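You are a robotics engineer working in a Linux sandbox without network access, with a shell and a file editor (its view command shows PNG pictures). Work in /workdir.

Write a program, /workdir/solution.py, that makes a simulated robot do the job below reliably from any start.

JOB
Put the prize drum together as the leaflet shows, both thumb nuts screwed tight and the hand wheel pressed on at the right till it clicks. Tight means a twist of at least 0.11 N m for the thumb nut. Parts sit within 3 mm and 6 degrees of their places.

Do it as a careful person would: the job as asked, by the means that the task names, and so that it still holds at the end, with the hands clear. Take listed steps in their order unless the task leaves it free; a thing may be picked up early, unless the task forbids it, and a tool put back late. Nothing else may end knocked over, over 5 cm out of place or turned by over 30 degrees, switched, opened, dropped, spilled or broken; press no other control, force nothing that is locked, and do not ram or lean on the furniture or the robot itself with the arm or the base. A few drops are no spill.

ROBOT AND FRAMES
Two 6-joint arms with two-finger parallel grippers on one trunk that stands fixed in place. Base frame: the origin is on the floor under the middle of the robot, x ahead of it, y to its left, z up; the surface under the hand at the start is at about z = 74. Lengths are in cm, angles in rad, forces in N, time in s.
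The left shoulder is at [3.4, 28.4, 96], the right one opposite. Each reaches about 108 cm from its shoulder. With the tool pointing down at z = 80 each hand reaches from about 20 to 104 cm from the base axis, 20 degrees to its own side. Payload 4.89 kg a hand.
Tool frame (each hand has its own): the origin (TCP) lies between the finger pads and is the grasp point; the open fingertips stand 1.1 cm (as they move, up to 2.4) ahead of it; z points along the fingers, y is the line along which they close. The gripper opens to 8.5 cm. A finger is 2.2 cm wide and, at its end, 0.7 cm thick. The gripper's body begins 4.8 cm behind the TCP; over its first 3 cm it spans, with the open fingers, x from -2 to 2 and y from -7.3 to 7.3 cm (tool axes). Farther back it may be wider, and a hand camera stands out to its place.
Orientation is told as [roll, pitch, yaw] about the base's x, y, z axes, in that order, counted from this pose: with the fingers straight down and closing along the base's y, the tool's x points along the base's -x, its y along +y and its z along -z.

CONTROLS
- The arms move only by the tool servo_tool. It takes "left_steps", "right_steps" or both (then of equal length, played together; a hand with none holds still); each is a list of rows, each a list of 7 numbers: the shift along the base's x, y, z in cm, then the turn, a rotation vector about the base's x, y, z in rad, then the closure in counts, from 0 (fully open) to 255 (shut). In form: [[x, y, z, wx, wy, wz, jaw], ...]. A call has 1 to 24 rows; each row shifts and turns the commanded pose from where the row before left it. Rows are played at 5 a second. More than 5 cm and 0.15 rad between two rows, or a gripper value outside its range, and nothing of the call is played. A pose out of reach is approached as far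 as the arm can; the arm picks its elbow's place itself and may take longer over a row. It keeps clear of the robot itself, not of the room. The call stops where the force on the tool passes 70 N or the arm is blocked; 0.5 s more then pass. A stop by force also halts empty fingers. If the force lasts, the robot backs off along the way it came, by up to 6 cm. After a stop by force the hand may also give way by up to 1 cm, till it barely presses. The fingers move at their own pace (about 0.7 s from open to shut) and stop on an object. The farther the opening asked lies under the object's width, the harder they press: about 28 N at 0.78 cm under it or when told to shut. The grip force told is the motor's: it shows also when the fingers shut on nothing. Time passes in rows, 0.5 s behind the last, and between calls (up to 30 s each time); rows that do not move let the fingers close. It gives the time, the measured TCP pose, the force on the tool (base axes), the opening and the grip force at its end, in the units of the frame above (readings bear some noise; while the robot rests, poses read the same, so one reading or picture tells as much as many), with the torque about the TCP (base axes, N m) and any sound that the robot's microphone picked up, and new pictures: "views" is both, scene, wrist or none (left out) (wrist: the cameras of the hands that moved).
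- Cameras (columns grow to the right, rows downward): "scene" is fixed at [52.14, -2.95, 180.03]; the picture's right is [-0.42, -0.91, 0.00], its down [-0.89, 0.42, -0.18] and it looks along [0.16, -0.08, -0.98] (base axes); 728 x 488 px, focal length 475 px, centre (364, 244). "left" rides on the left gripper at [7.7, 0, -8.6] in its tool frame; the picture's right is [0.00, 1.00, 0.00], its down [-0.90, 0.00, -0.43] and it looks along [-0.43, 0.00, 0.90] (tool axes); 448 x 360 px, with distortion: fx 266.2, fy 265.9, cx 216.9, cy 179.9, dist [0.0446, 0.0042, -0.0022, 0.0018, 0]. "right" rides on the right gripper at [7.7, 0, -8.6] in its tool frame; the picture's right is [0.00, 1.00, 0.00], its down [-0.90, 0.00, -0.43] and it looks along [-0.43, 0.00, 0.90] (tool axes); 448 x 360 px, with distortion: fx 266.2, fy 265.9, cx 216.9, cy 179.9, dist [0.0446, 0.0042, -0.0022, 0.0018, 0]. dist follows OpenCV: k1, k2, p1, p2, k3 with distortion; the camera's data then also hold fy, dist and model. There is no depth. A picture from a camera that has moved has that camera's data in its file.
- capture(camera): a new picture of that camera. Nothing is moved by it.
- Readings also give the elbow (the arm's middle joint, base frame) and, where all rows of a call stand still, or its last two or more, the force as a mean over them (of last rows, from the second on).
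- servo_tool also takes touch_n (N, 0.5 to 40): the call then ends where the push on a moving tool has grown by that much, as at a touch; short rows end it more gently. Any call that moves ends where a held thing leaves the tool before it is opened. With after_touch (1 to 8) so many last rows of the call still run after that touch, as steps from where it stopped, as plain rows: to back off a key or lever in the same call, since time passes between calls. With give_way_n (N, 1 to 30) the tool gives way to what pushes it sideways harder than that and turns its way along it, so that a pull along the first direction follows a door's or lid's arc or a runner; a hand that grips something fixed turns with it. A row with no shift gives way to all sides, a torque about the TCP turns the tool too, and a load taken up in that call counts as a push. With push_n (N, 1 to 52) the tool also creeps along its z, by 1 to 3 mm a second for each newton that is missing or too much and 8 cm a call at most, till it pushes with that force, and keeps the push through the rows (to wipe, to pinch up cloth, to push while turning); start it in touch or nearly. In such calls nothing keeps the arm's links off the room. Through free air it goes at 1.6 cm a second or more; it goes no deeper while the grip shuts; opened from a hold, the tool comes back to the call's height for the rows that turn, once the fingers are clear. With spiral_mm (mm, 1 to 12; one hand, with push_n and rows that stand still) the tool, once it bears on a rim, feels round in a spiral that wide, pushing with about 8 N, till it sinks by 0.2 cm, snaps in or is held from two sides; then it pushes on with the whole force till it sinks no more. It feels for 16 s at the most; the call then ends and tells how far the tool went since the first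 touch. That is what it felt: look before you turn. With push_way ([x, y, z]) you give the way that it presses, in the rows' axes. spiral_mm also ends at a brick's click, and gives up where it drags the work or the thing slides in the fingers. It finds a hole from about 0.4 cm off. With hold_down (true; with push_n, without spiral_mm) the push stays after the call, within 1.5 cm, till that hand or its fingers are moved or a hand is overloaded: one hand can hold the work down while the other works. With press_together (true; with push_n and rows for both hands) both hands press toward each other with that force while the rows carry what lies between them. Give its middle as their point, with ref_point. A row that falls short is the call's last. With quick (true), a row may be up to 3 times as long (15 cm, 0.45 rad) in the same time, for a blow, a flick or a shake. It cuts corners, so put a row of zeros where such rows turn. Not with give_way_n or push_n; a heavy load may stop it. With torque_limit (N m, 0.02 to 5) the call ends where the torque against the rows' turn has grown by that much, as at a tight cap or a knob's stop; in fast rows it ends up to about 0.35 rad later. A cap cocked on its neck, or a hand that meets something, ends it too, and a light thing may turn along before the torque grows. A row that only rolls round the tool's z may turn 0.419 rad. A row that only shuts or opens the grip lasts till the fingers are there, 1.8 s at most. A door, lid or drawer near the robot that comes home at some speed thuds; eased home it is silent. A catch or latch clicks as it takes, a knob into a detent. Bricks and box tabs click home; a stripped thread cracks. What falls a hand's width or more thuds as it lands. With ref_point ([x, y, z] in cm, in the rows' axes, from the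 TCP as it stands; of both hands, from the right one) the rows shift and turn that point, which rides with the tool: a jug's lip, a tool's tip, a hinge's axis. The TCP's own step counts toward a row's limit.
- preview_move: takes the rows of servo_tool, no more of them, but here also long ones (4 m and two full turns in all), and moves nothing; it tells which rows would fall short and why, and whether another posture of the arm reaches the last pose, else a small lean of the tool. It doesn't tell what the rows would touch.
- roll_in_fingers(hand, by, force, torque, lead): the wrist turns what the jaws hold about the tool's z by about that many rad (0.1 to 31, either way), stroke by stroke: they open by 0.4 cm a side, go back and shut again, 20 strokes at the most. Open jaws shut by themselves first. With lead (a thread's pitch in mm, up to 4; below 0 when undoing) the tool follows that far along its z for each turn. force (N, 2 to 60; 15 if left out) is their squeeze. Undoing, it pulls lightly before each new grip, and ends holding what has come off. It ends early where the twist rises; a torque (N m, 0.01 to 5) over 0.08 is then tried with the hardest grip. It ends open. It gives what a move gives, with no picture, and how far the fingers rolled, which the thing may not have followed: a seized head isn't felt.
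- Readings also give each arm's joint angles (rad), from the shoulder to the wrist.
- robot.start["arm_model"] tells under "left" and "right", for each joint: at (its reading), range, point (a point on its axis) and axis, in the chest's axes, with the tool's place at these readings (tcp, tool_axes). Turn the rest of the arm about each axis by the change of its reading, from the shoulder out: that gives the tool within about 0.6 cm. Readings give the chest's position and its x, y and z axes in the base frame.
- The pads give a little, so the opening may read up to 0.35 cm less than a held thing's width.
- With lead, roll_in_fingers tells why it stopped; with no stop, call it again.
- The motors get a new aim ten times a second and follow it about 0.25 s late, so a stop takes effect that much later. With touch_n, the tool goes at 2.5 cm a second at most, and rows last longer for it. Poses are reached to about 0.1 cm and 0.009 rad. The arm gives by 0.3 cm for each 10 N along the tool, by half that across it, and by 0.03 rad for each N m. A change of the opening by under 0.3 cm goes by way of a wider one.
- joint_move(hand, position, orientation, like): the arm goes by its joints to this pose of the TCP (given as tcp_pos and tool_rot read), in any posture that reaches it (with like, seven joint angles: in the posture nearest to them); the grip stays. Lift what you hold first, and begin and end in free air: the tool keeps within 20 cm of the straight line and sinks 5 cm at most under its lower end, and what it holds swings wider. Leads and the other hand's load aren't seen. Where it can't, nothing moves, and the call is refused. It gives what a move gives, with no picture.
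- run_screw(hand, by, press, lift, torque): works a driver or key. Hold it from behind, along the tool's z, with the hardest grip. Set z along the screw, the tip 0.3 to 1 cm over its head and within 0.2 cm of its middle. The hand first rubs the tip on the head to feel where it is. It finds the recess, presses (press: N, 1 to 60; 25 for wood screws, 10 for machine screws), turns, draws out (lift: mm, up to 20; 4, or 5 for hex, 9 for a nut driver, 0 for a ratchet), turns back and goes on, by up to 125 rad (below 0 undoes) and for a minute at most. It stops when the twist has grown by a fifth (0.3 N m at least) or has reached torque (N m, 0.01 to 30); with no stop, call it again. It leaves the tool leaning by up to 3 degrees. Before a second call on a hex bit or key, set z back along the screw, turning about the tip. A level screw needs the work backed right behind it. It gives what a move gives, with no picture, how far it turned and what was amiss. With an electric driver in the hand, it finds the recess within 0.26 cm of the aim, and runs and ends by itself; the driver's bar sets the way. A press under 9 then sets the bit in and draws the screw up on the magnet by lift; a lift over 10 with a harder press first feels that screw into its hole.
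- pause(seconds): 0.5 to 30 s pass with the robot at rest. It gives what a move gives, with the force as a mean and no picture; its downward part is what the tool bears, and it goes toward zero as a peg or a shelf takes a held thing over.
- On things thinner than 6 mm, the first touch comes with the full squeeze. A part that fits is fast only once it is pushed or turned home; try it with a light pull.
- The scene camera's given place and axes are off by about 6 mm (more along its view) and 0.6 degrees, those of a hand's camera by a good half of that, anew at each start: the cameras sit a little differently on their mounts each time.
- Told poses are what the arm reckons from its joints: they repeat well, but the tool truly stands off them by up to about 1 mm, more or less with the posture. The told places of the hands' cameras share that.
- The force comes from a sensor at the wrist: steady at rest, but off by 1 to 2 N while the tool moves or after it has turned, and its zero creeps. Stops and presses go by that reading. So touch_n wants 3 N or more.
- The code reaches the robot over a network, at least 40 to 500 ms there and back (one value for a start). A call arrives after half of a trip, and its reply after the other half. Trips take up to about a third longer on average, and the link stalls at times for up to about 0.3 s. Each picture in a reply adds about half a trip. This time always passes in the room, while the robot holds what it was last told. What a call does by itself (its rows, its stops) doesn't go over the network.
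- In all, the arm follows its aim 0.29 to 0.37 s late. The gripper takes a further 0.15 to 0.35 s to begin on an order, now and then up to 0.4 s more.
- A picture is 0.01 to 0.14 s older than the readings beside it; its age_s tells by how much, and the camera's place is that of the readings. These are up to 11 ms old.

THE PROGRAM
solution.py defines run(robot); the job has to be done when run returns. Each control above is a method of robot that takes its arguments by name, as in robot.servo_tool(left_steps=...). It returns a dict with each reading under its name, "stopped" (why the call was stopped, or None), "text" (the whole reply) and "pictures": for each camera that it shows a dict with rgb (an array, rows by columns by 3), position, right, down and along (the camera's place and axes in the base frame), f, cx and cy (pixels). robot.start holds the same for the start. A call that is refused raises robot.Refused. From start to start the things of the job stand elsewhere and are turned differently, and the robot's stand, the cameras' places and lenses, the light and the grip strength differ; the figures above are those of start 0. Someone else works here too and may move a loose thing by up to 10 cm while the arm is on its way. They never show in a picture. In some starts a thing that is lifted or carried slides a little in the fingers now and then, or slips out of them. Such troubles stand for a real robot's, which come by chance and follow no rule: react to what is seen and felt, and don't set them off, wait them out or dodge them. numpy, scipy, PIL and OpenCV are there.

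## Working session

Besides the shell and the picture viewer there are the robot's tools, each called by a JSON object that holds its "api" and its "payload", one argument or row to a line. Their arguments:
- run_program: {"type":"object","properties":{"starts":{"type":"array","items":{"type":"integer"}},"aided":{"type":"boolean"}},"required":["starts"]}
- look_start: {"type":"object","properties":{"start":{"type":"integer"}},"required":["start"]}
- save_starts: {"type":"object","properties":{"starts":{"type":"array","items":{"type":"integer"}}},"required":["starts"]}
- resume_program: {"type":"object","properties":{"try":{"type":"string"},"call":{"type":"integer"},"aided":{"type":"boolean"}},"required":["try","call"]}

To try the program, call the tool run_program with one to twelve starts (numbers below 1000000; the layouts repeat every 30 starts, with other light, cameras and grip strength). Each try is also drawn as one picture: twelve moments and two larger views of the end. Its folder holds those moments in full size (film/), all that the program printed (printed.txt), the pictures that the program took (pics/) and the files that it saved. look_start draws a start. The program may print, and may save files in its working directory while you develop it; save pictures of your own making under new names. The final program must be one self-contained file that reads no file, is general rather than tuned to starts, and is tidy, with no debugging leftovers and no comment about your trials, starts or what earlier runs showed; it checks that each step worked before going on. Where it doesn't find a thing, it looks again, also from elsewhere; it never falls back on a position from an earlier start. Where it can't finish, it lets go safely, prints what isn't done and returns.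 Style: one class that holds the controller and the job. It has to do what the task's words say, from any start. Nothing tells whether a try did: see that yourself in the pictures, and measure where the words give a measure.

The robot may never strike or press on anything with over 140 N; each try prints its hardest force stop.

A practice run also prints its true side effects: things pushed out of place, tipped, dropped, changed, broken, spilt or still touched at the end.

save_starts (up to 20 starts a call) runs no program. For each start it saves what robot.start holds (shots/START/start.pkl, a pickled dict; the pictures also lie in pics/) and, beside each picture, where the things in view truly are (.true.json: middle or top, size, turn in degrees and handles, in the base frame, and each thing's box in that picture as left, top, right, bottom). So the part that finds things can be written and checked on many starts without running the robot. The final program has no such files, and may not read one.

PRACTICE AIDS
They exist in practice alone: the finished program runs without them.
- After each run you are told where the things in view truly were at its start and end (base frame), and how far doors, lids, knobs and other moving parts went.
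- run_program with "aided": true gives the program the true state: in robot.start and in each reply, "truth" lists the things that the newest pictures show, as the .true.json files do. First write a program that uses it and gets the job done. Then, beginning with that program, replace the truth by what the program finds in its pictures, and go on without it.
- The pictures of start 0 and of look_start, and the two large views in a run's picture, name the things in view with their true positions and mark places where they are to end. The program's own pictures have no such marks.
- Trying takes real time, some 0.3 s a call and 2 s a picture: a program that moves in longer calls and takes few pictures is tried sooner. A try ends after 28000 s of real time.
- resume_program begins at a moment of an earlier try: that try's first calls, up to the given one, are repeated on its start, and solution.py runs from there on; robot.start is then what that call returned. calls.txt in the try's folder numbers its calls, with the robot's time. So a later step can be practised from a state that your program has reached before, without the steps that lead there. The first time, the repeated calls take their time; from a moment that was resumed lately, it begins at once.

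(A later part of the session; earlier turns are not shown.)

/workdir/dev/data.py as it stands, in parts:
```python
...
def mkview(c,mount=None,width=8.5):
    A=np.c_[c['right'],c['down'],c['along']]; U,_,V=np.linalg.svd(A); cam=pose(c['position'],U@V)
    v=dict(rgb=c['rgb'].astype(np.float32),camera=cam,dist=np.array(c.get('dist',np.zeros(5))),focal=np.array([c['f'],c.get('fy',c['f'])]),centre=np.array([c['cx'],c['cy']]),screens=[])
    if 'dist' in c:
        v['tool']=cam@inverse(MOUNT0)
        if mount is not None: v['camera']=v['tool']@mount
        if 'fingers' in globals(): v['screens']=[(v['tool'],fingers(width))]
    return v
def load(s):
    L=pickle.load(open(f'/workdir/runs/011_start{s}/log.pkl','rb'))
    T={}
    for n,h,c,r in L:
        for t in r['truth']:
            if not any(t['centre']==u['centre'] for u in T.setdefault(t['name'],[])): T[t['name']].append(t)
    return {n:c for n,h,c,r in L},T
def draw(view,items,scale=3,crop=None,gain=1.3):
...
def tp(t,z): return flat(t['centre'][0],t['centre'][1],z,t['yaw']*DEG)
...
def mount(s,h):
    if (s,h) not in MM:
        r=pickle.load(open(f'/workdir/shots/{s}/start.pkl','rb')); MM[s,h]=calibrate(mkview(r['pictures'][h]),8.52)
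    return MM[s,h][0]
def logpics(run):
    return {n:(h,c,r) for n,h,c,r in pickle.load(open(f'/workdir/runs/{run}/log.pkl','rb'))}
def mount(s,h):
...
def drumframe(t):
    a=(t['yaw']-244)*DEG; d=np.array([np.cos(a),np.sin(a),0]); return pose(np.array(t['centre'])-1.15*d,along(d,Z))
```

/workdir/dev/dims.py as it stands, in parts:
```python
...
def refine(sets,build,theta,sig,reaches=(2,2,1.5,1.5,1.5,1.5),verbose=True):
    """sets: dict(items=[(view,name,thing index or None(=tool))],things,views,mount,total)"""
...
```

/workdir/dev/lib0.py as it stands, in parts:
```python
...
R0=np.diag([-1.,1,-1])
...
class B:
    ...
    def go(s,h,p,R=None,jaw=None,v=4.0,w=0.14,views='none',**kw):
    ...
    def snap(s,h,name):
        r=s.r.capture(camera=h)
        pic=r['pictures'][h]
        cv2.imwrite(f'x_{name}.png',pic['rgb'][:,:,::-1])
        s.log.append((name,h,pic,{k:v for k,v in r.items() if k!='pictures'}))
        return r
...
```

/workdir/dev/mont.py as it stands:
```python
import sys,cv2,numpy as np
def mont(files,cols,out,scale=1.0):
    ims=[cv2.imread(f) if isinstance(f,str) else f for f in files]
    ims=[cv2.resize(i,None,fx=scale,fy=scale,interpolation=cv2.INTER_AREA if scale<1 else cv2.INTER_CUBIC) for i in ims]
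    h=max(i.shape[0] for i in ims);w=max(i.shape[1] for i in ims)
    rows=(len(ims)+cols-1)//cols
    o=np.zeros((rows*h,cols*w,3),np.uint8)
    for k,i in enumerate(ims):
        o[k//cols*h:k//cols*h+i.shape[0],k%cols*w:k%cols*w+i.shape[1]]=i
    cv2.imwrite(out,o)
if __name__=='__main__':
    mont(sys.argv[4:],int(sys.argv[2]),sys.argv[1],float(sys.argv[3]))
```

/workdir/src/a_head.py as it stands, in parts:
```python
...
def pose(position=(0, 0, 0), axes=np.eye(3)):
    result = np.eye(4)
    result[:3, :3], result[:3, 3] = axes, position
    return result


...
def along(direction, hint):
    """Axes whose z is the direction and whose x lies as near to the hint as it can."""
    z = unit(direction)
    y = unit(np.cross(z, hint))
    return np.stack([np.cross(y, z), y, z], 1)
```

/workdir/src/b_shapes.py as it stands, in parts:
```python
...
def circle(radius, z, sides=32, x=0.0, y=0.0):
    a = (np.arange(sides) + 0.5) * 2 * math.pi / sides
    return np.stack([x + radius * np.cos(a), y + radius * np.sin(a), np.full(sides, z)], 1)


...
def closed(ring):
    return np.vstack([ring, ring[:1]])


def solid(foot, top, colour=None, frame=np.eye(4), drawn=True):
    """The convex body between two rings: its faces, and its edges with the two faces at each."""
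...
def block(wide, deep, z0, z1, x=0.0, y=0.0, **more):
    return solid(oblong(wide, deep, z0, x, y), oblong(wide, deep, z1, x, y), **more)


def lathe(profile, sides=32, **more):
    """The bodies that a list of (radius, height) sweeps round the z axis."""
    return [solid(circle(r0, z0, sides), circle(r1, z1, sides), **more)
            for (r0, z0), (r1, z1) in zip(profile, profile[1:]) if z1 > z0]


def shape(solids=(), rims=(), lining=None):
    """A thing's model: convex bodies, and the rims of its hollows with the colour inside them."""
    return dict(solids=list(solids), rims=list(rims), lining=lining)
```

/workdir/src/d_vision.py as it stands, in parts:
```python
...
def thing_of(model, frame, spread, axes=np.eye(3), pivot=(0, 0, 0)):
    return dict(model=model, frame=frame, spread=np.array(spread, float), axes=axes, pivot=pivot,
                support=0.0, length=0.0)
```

View /workdir/v/m.png

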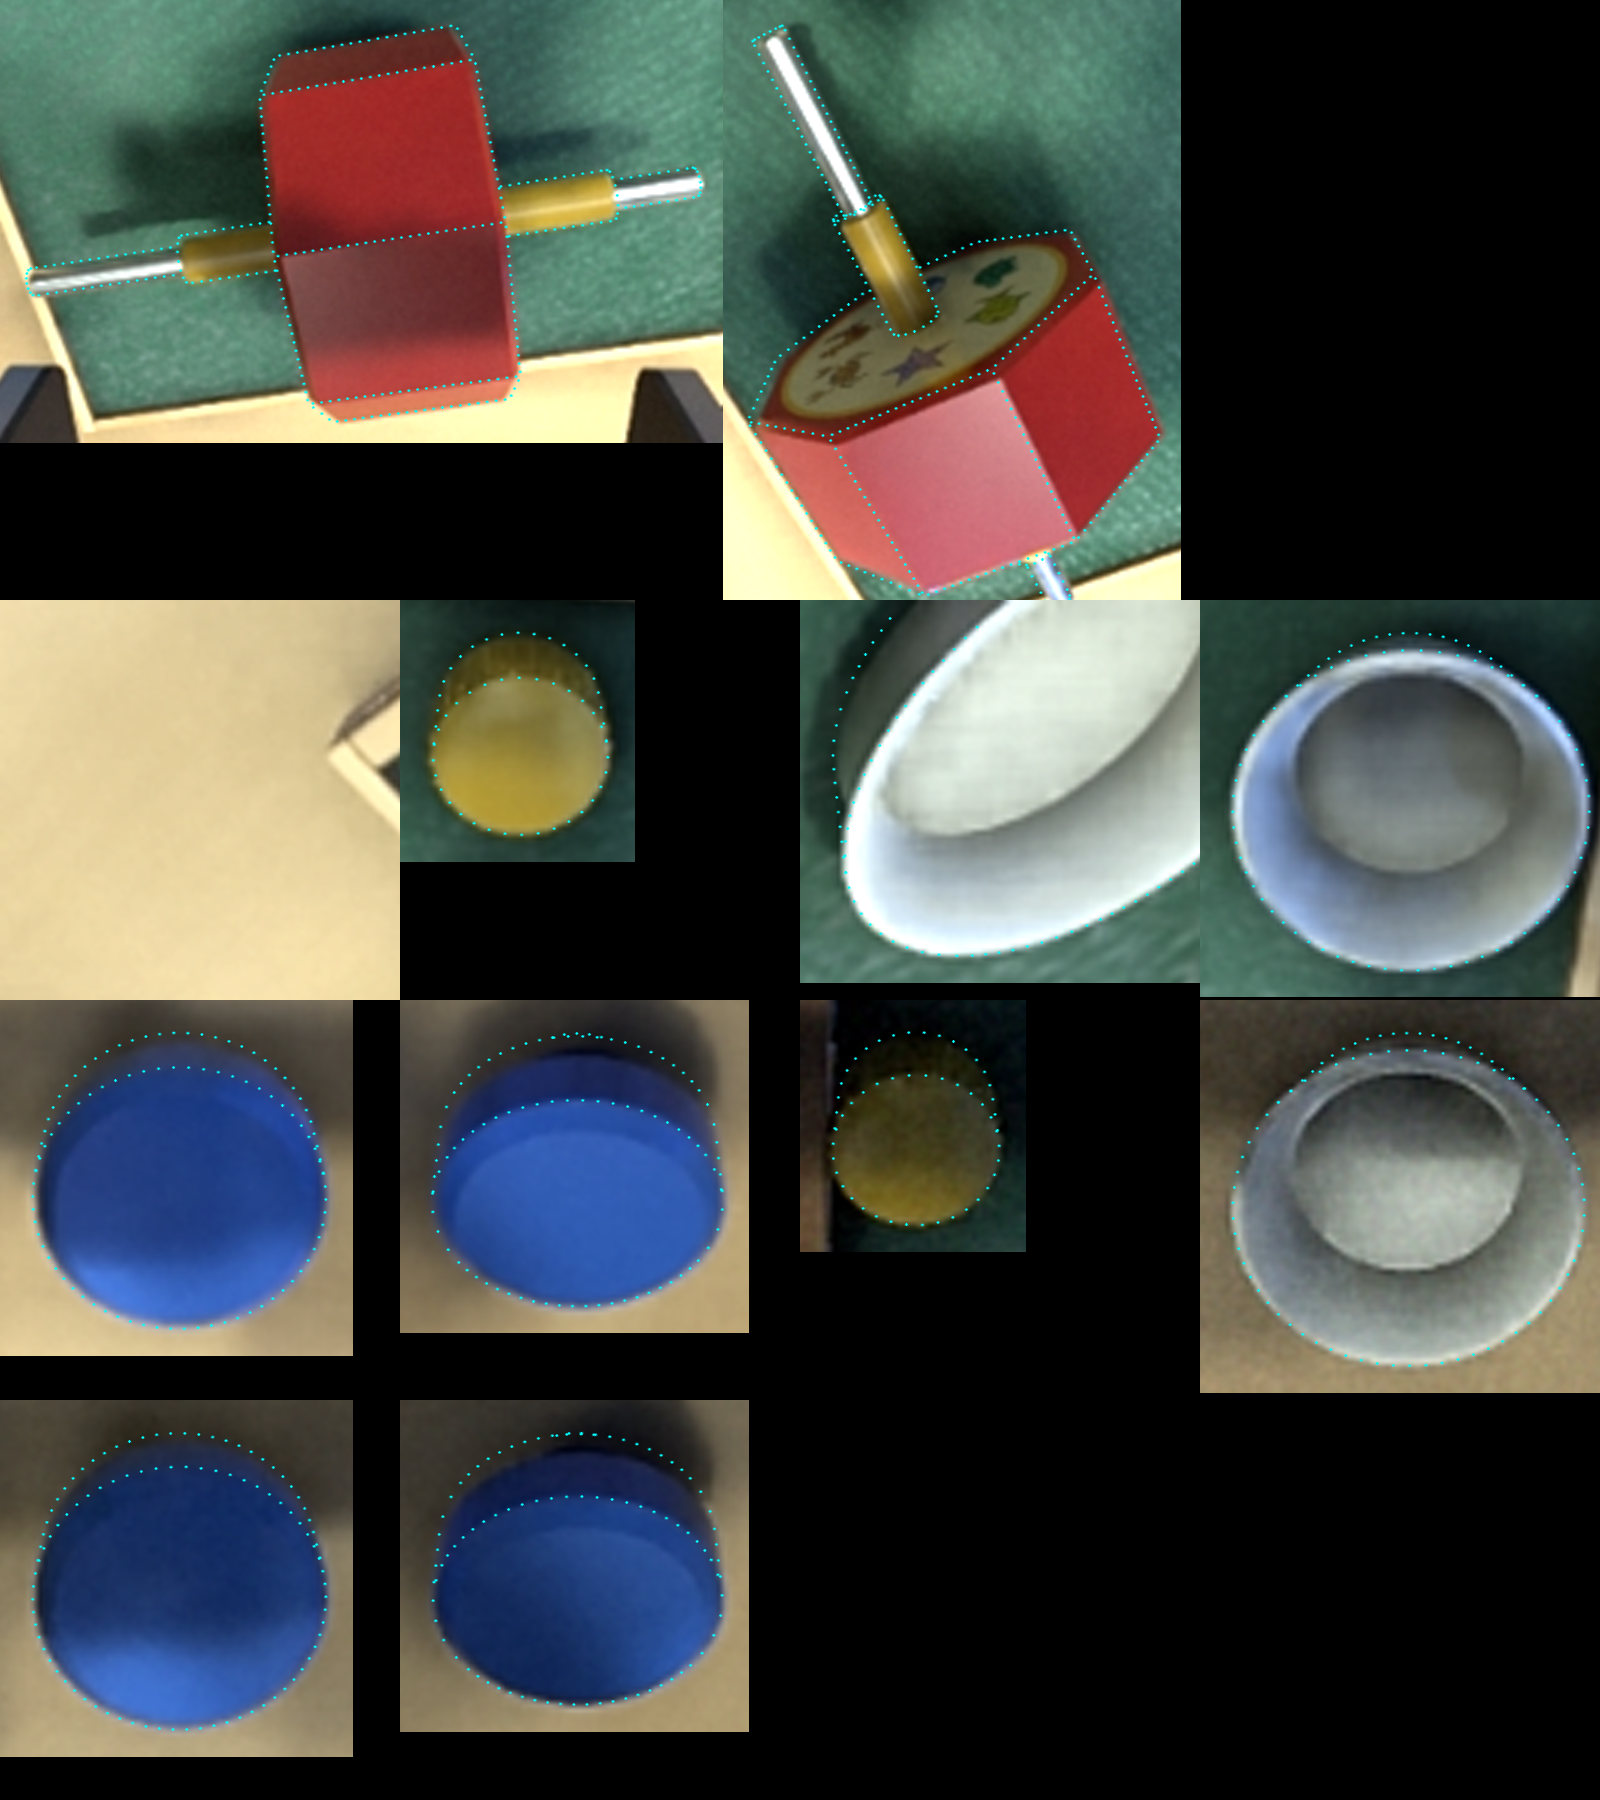

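```bash
cd /workdir; cat > dev/t2.py <<'E'
from data import *
ims=[]
def cr(c,x,y,r,k,g=1.6): return cv2.resize(np.clip(c['rgb'][max(y-r,0):y+r,max(x-r,0):x+r,::-1]*g,0,255).astype(np.uint8),(440,440),interpolation=cv2.INTER_CUBIC)
P,T=load(0); print(T['hand wheel'])
for i in range(3): ims.append(cr(P[f'right_wheel{i}'],217,175,50,4))
L=logpics('006_start7')
ims.append(cr(L['held'][1],220,240,65,3,3)); ims.append(cr(L['pre'][1],215,205,75,3)); ims.append(cr(L['post'][1],215,195,75,3))
L=logpics('005_start7'); ims.append(cr(L['nutheld0'][1],210,230,50,3,3)); ims.append(cr(L['nutabove0'][1],210,220,60,3,2)); ims.append(cr(L['drumabove'][1],100,195,60,3,2)); ims.append(cr(L['drumin'][1],90,220,70,3,2))
L=logpics('004_start1'); ims.append(cr(L['dishabove'][1],220,240,80,3,2.5)); ims.append(cr(L['postheld0'][1],220,245,100,3,3))
mont(ims,4,'/workdir/v/m.png')
E
cd dev; python t2.py
```

```text
[{'name': 'hand wheel', 'centre': [61.1, -52.3, 75.6], 'size': [4.2, 4.2, 2.9], 'yaw': 105.0, 'tilt': 57, 'foot_top_z': [72.8, 78.5]}]
```

View /workdir/v/m.png

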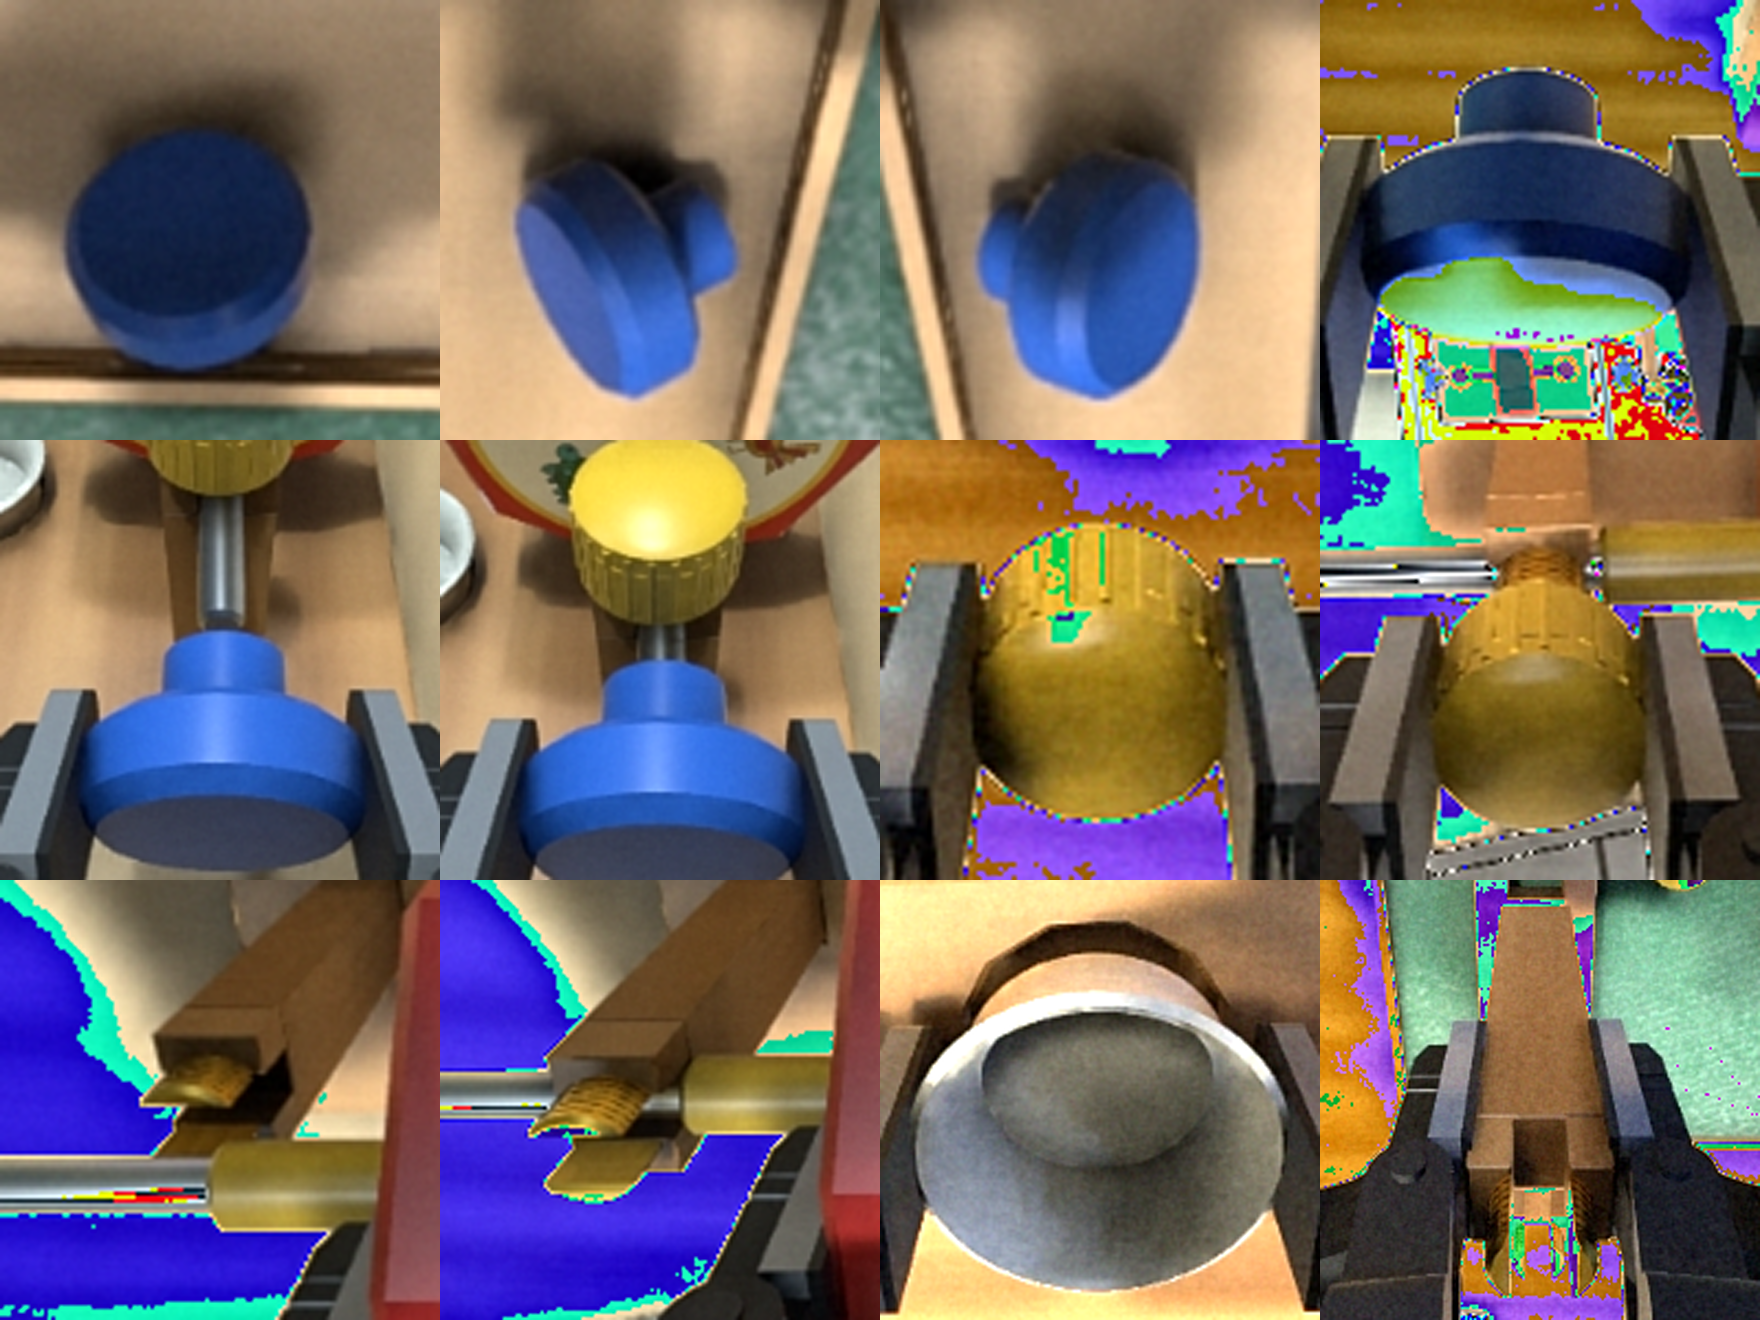

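```bash
cd /workdir; cat > dev/t4.py <<'E'
from dims import *
O=pickle.load(open('mounts.pkl','rb'))
def stud(t,side):
    a0=np.arcsin(t['slot']/t['sr']); a=np.linspace(a0,np.pi-a0,6)
    r=lambda z:np.stack([t['sr']*np.cos(a),side*t['sr']*np.sin(a),np.full(6,z)],1)
    return solid(r(t['wt']),r(t['st']))
def build(t):
    return dict(
     post=shape([block(t['px'],t['py'],0,t['sb'])]+[block(t['px'],t['py']/2-t['slot'],t['sb'],t['wt'],0,s*(t['py']/2+t['slot'])/2) for s in(1,-1)]+[stud(t,s) for s in(1,-1)]),
     drum=shape(lathe([(t['dr']-t['dc'],-t['dw']),(t['dr'],-t['dw']+t['dc']),(t['dr'],t['dw']-t['dc']),(t['dr']-t['dc'],t['dw'])],8)+lathe([(t['sl'],-t['se']),(t['sl'],-2.5)],16)+lathe([(t['sl'],2.5),(t['sl'],t['se'])],16)+lathe([(t['ax'],-t['short']),(t['ax'],-t['se'])],16)+lathe([(t['ax'],t['se']),(t['ax'],t['long'])],16)),
     nut=shape(lathe([(t['nr'],0),(t['nr'],t['nh'])])),
     dish=shape(lathe([(t['d0'],0),(t['d1'],t['dh'])]),[closed(circle(t['di'],t['dz']))]),
     wheel=shape(lathe([(t['hr'],0),(t['hr'],t['h0']),(t['wr']-t['c0'],t['h0']),(t['wr'],t['h1']),(t['wr'],t['h2']),(t['wr']-t['c1'],t['h3'])])))
theta=dict(px=1.6,py=2.2,sb=10.0,wt=11.2,st=12.25,slot=0.44,sr=0.75,dr=5.2,dc=0.25,dw=2.5,sl=0.7,se=5.9,ax=0.4,short=8.15,long=10.45,nr=1.33,nh=1.85,d0=2.1,d1=2.68,dh=2.28,di=1.9,dz=0.3,hr=0.95,h0=1.35,c0=0.3,h1=1.65,h2=2.6,h3=2.9,wr=2.1,c1=0.25)
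sets=[]; MS=np.array([.01,.01,.01,.001,.001,.001])
def add(name,V,frame,spread,tag,axes=np.eye(3),pivot=(0,0,0),reach=(5,4,3,2)):
    th=thing_of(build(theta)[name],frame,spread,axes,pivot); fit(V,[th],reach); 
    sets.append(dict(items=[(v,name,0) for v in V],things=[th],views=V,mount=MS,tag=(name,tag),f0=frame))
for s in (0,4,5,11,22):
    P,T=load(s); Ml,Mr=mount(s,'left'),mount(s,'right')
    g=lambda p,M:[mkview(c,M) for n,c in P.items() if n.startswith(p)]
    if g('right_drum',Mr): add('drum',g('right_drum',Mr),drumframe(T['prize drum'][0]),[1,1,0.05,0.01,0.01,0.1],s,reach=(8,5,3,2))
    V=g('left_post',Ml)
    for v in V: v['screens']=v['screens']+[(np.eye(4),[block(400,400,70,76.4)])]
    add('post',V,tp(T['drum post'][0],74.8),[1,1,0.01,0.02,0.02,0.05],s)
    t=T['thumb nut'][1]; add('nut',g('left_nut',Ml),tp(t,t['foot_top_z'][0]),[1,1,0.02,0,0,0],s)
    t=T['catch dish'][0]; add('dish',g('left_dish',Ml),tp(t,t['foot_top_z'][0]),[1,1,0.02,0,0,0],s)
    t=T['hand wheel'][0]
    if t['tilt']==0: add('wheel',g('right_wheel',Mr),tp(t,t['foot_top_z'][0]),[1,1,0.02,0,0,0],s)
    else:
        a=np.array([np.sin(1.0)*np.cos(3.3),np.sin(1.0)*np.sin(3.3),np.cos(1.0)]); add('wheel',g('right_wheel',Mr),pose(t['centre']-1.45*a,along(a,Z)),[1,1,0.2,.2,.2,.2],s,pivot=(0,0,2),reach=(8,6,5,4,3,2))
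def held(run,pic,name,tn,w,st,H,k=None):
    h,c,r=logpics(run)[pic]; v=mkview(c,O[st,h],w); tool=v['tool']
    t=min([t for t in r['truth'] if t['name']==tn],key=lambda t:np.linalg.norm(t['centre']-tool[:3,3]))
    f=tp(t,t['centre'][2]-H/2)
    if name=='drum':
        d=tool[:3,1]*-1; f=pose(np.array(t['centre'])-1.15*d,along(d,Z))
    if k is not None: a=tool[:3,:3]@k; f=pose(t['centre']-1.45*a,along(a,Y))
    add(name,[v],f,[.2,.1,.1,.01,.03,.01],pic,tool[:3,:3],(0,0,H/2),(6,5,4,3,2))
held('004_start1','dishabove','dish','catch dish',5.3,1,2.3); held('004_start1','dishgrip','dish','catch dish',5.3,1,2.3)
for p in('postheld0','postheld1','postabove1'): held('004_start1',p,'post','drum post',2.2,1,12.3)
for p in('nutheld0','nutheld1','nutabove0'): held('005_start7',p,'nut','thumb nut',2.7,7,1.9)
for p in('drumheld','drumabove'): held('005_start7',p,'drum','prize drum',5,7,0)
for p in('held','pre'): held('006_start7',p,'wheel','hand wheel',4.2,7,2.9,np.array([-.5,0,-.866]))
theta=refine(sets,build,theta,0.15,(3,2,2,2,1.5,1.5,1.5))
ims=[]
for d in sets:
    t=d['things'][0]; print(d['tag'],round(d['rms'],2),(t['frame']-d['f0'])[:3,3],end='; ')
    if d['tag'][1] in('dishabove','postheld1','nutheld0','drumheld','held','pre') or d['tag'] in(('wheel',0),('post',4)):
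        v=d['views'][-1]; im=draw(v,[(build(theta)[d['tag'][0]],t['frame'])],4,8,2); k=440/max(im.shape[:2]); ims.append(cv2.resize(im,None,fx=k,fy=k,interpolation=cv2.INTER_AREA))
mont(ims,4,'/workdir/v/m.png')
E
cd dev; time python t4.py
```

```text
{'px': (1.587, 0.008), 'py': (2.193, 0.006), 'sb': (10.093, 0.013), 'wt': (11.236, 0.013), 'st': (12.275, 0.013), 'slot': (0.439, 0.002), 'sr': (0.786, 0.004), 'dr': (5.189, 0.004), 'dc': (0.194, 0.003), 'dw': (2.494, 0.003), 'sl': (0.628, 0.004), 'se': (5.855, 0.008), 'ax': (0.384, 0.003), 'short': (8.108, 0.014), 'long': (10.323, 0.016), 'nr': (1.357, 0.007), 'nh': (1.706, 0.026), 'd0': (2.126, 0.022), 'd1': (2.712, 0.007), 'dh': (2.238, 0.038), 'di': (1.9, 0.15), 'dz': (0.3, 0.15), 'hr': (0.959, 0.012), 'h0': (1.38, 0.023), 'c0': (0.305, 0.036), 'h1': (1.632, 0.011), 'h2': (2.587, 0.011), 'h3': (2.904, 0.011), 'wr': (2.092, 0.002), 'c1': (0.286, 0.005)} rms 0.248
('drum', 0) 0.28 [-0.03  -0.228  0.079]; ('post', 0) 0.29 [-0.038  0.086  0.006]; ('nut', 0) 0.19 [ 0.063 -0.054  0.001]; ('dish', 0) 0.19 [0.024 0.031 0.008]; ('wheel', 0) 0.27 [ 0.057 -0.128  0.089]; ('drum', 4) 0.25 [0.141 0.052 0.133]; ('post', 4) 0.3 [-0.016 -0.003 -0.009]; ('nut', 4) 0.2 [ 0.046 -0.018  0.   ]; ('dish', 4) 0.16 [-0.035 -0.023  0.005]; ('wheel', 4) 0.2 [0.151 0.133 0.085]; ('drum', 5) 0.43 [ 0.071 -0.299  0.099]; ('post', 5) 0.29 [-0.108  0.053  0.007]; ('nut', 5) 0.21 [0.047 0.047 0.001]; ('dish', 5) 0.18 [-0.065  0.003  0.008]; ('wheel', 5) 0.19 [-0.094 -0.198  0.106]; ('drum', 11) 0.26 [ 0.026 -0.211  0.089]; ('post', 11) 0.28 [ 0.083 -0.03   0.014]; ('nut', 11) 0.21 [ 0.093  0.034 -0.   ]; ('dish', 11) 0.18 [ 0.119 -0.037  0.008]; ('wheel', 11) 0.25 [ 0.046 -0.157  0.031]; ('drum', 22) 0.49 [ 0.016  0.047 -0.083]; ('post', 22) 0.29 [ 0.025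 -0.01   0.01 ]; ('nut', 22) 0.18 [-0.021 -0.031 -0.   ]; ('dish', 22) 0.15 [-0.017 -0.089  0.008]; ('wheel', 22) 0.31 [-0.036 -0.009  0.065]; ('dish', 'dishabove') 0.24 [-0.013 -0.03   0.011]; ('dish', 'dishgrip') 0.27 [ 0.055 -0.006  0.054]; ('post', 'postheld0') 0.34 [-0.128  0.083  0.012]; ('post', 'postheld1') 0.35 [-0.103 -0.005 -0.087]; ('post', 'postabove1') 0.35 [-0.    -0.076  0.007]; ('nut', 'nutheld0') 0.19 [ 0.16   0.037 -0.078]; ('nut', 'nutheld1') 0.19 [ 0.246 -0.001 -0.129]; ('nut', 'nutabove0') 0.22 [ 0.132  0.011 -0.113]; ('drum', 'drumheld') 0.19 [-0.024  0.085 -0.003]; ('drum', 'drumabove') 0.2 [0.045 0.039 0.07 ]; ('wheel', 'held') 0.23 [0.076 0.16  0.048]; ('wheel', 'pre') 0.19 [0.078 0.178 0.035]; 
real	0m11.532s
user	0m14.661s
sys	0m0.470s
```

View /workdir/v/m.png

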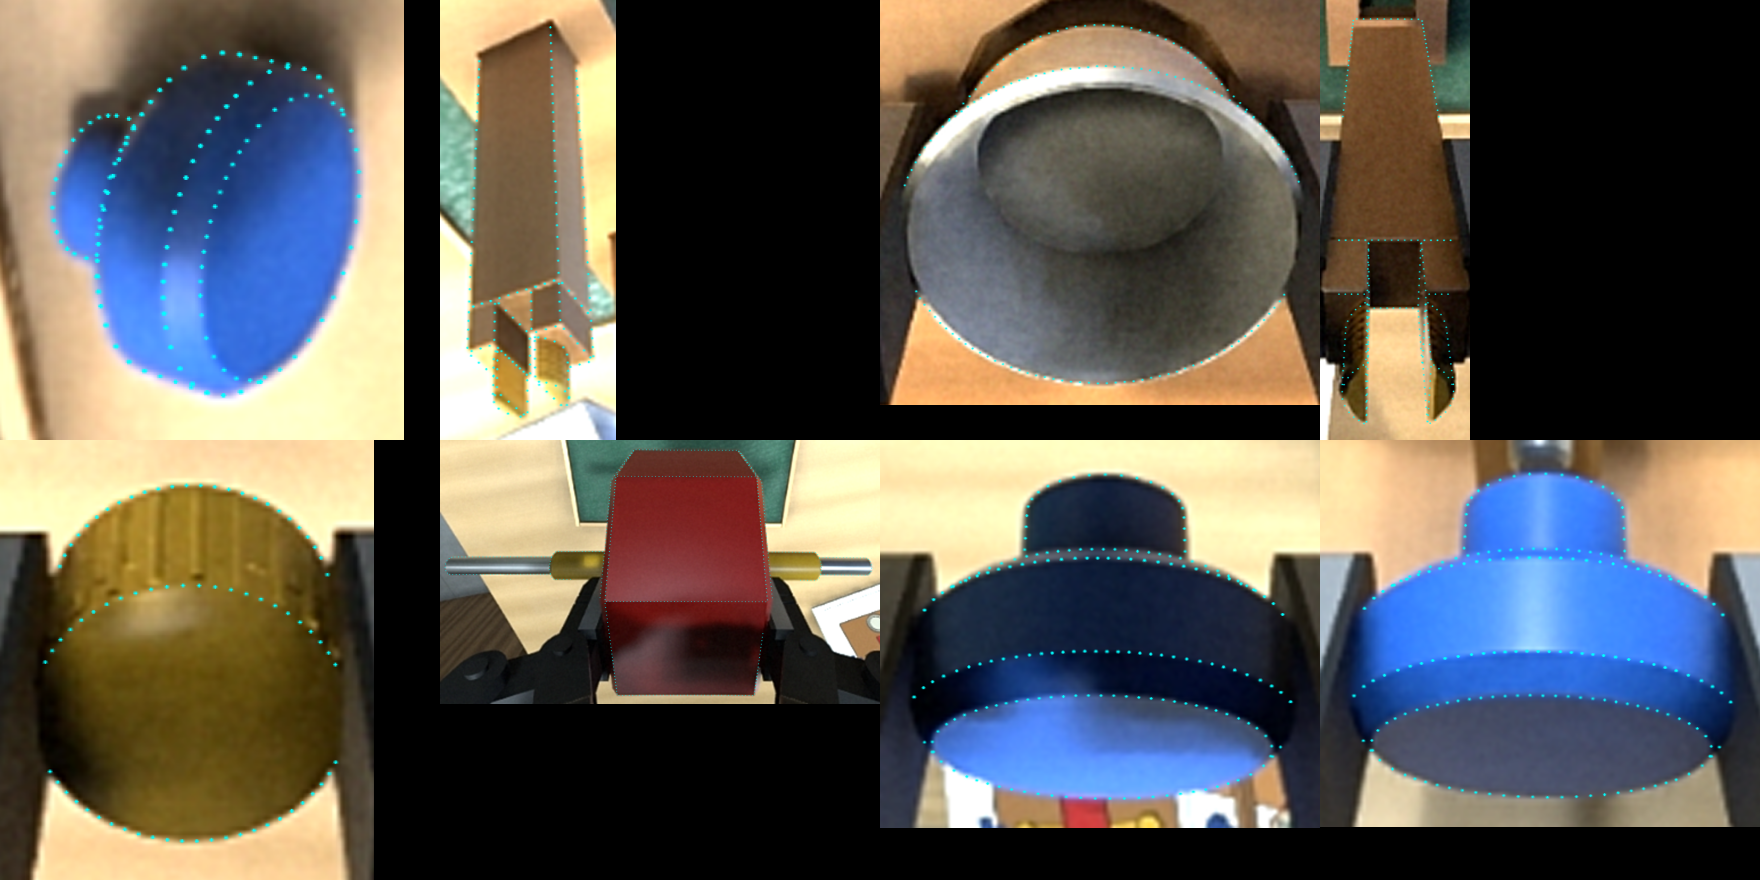

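```bash
cd /workdir; cat dev/lib0.py > solution.py; cat >> solution.py <<'E'
def run(robot):
    b=B(robot)
    b.go('left',[35,38,108],R0); b.go('right',[35,-42,108],R0); b.snap('scene','scene')
    pickle.dump(b.log,open('log.pkl','wb'))
E
cat > dev/t2.py <<'E'
from data import *
ims=[]
for s in (4,22):
    P,T=load(s); v=mkview(P['scene']); t=T['leaflet'][0]; print(t)
    m=shape([block(42,19.3,0,26.5)]); ims.append(draw(v,[(m,tp(t,74))],3,15))
P,T=load(4); v=mkview(P['left_post0'],mount(4,'left')); ims.append(draw(v,[(MODELS['rack'],tp(T['drum post tray'][0],74))],3,15))
mont(ims,3,'/workdir/v/m.png')
E
cd dev; python t2.py
```

```text
Traceback (most recent call last):
  File "/workdir/dev/t2.py", line 4, in <module>
    P,T=load(s); v=mkview(P['scene']); t=T['leaflet'][0]; print(t)
                                         ~^^^^^^^^^^^
KeyError: 'leaflet'
```

View /workdir/v/m.png

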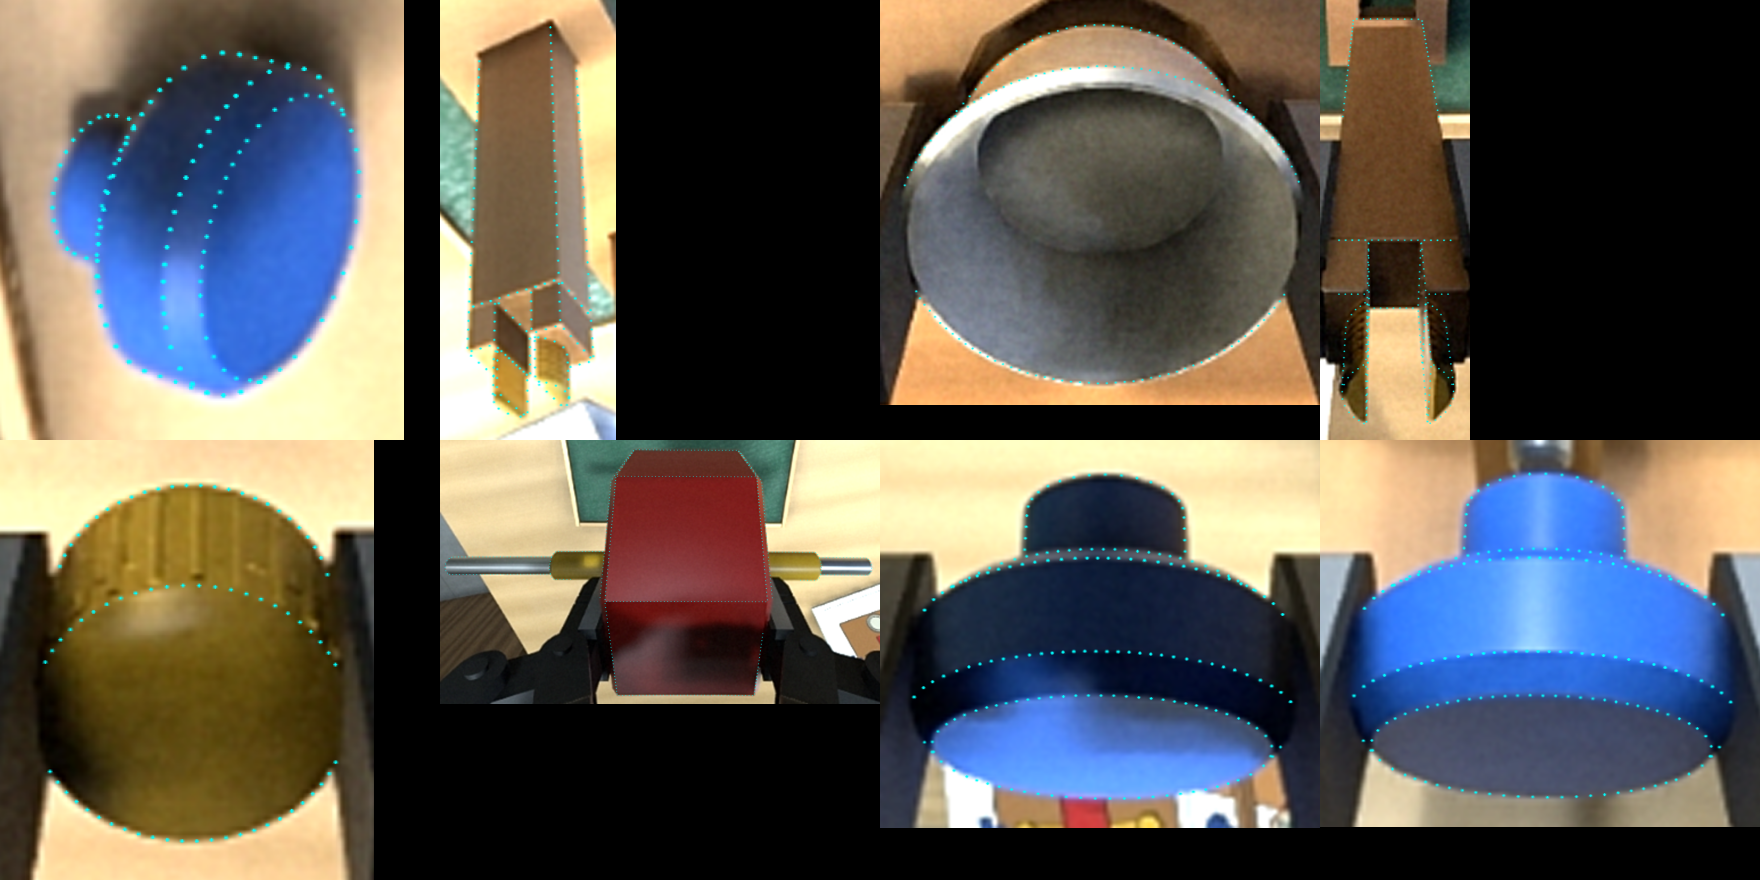

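```bash
cd /workdir/dev; sed -i "s/T\['leaflet'\]/T[[k for k in T if 'leaf' in k][0]]/" t2.py; python t2.py
```

```text
{'name': 'prize drum leaflet', 'centre': [89.4, -10.2, 87.3], 'size': [42.0, 19.3, 26.5], 'yaw': -78.0, 'tilt': 0, 'foot_top_z': [74.0, 100.5]}
{'name': 'prize drum leaflet', 'centre': [94.7, -6.0, 87.3], 'size': [42.0, 19.3, 26.5], 'yaw': -97.0, 'tilt': 0, 'foot_top_z': [74.0, 100.5]}
```

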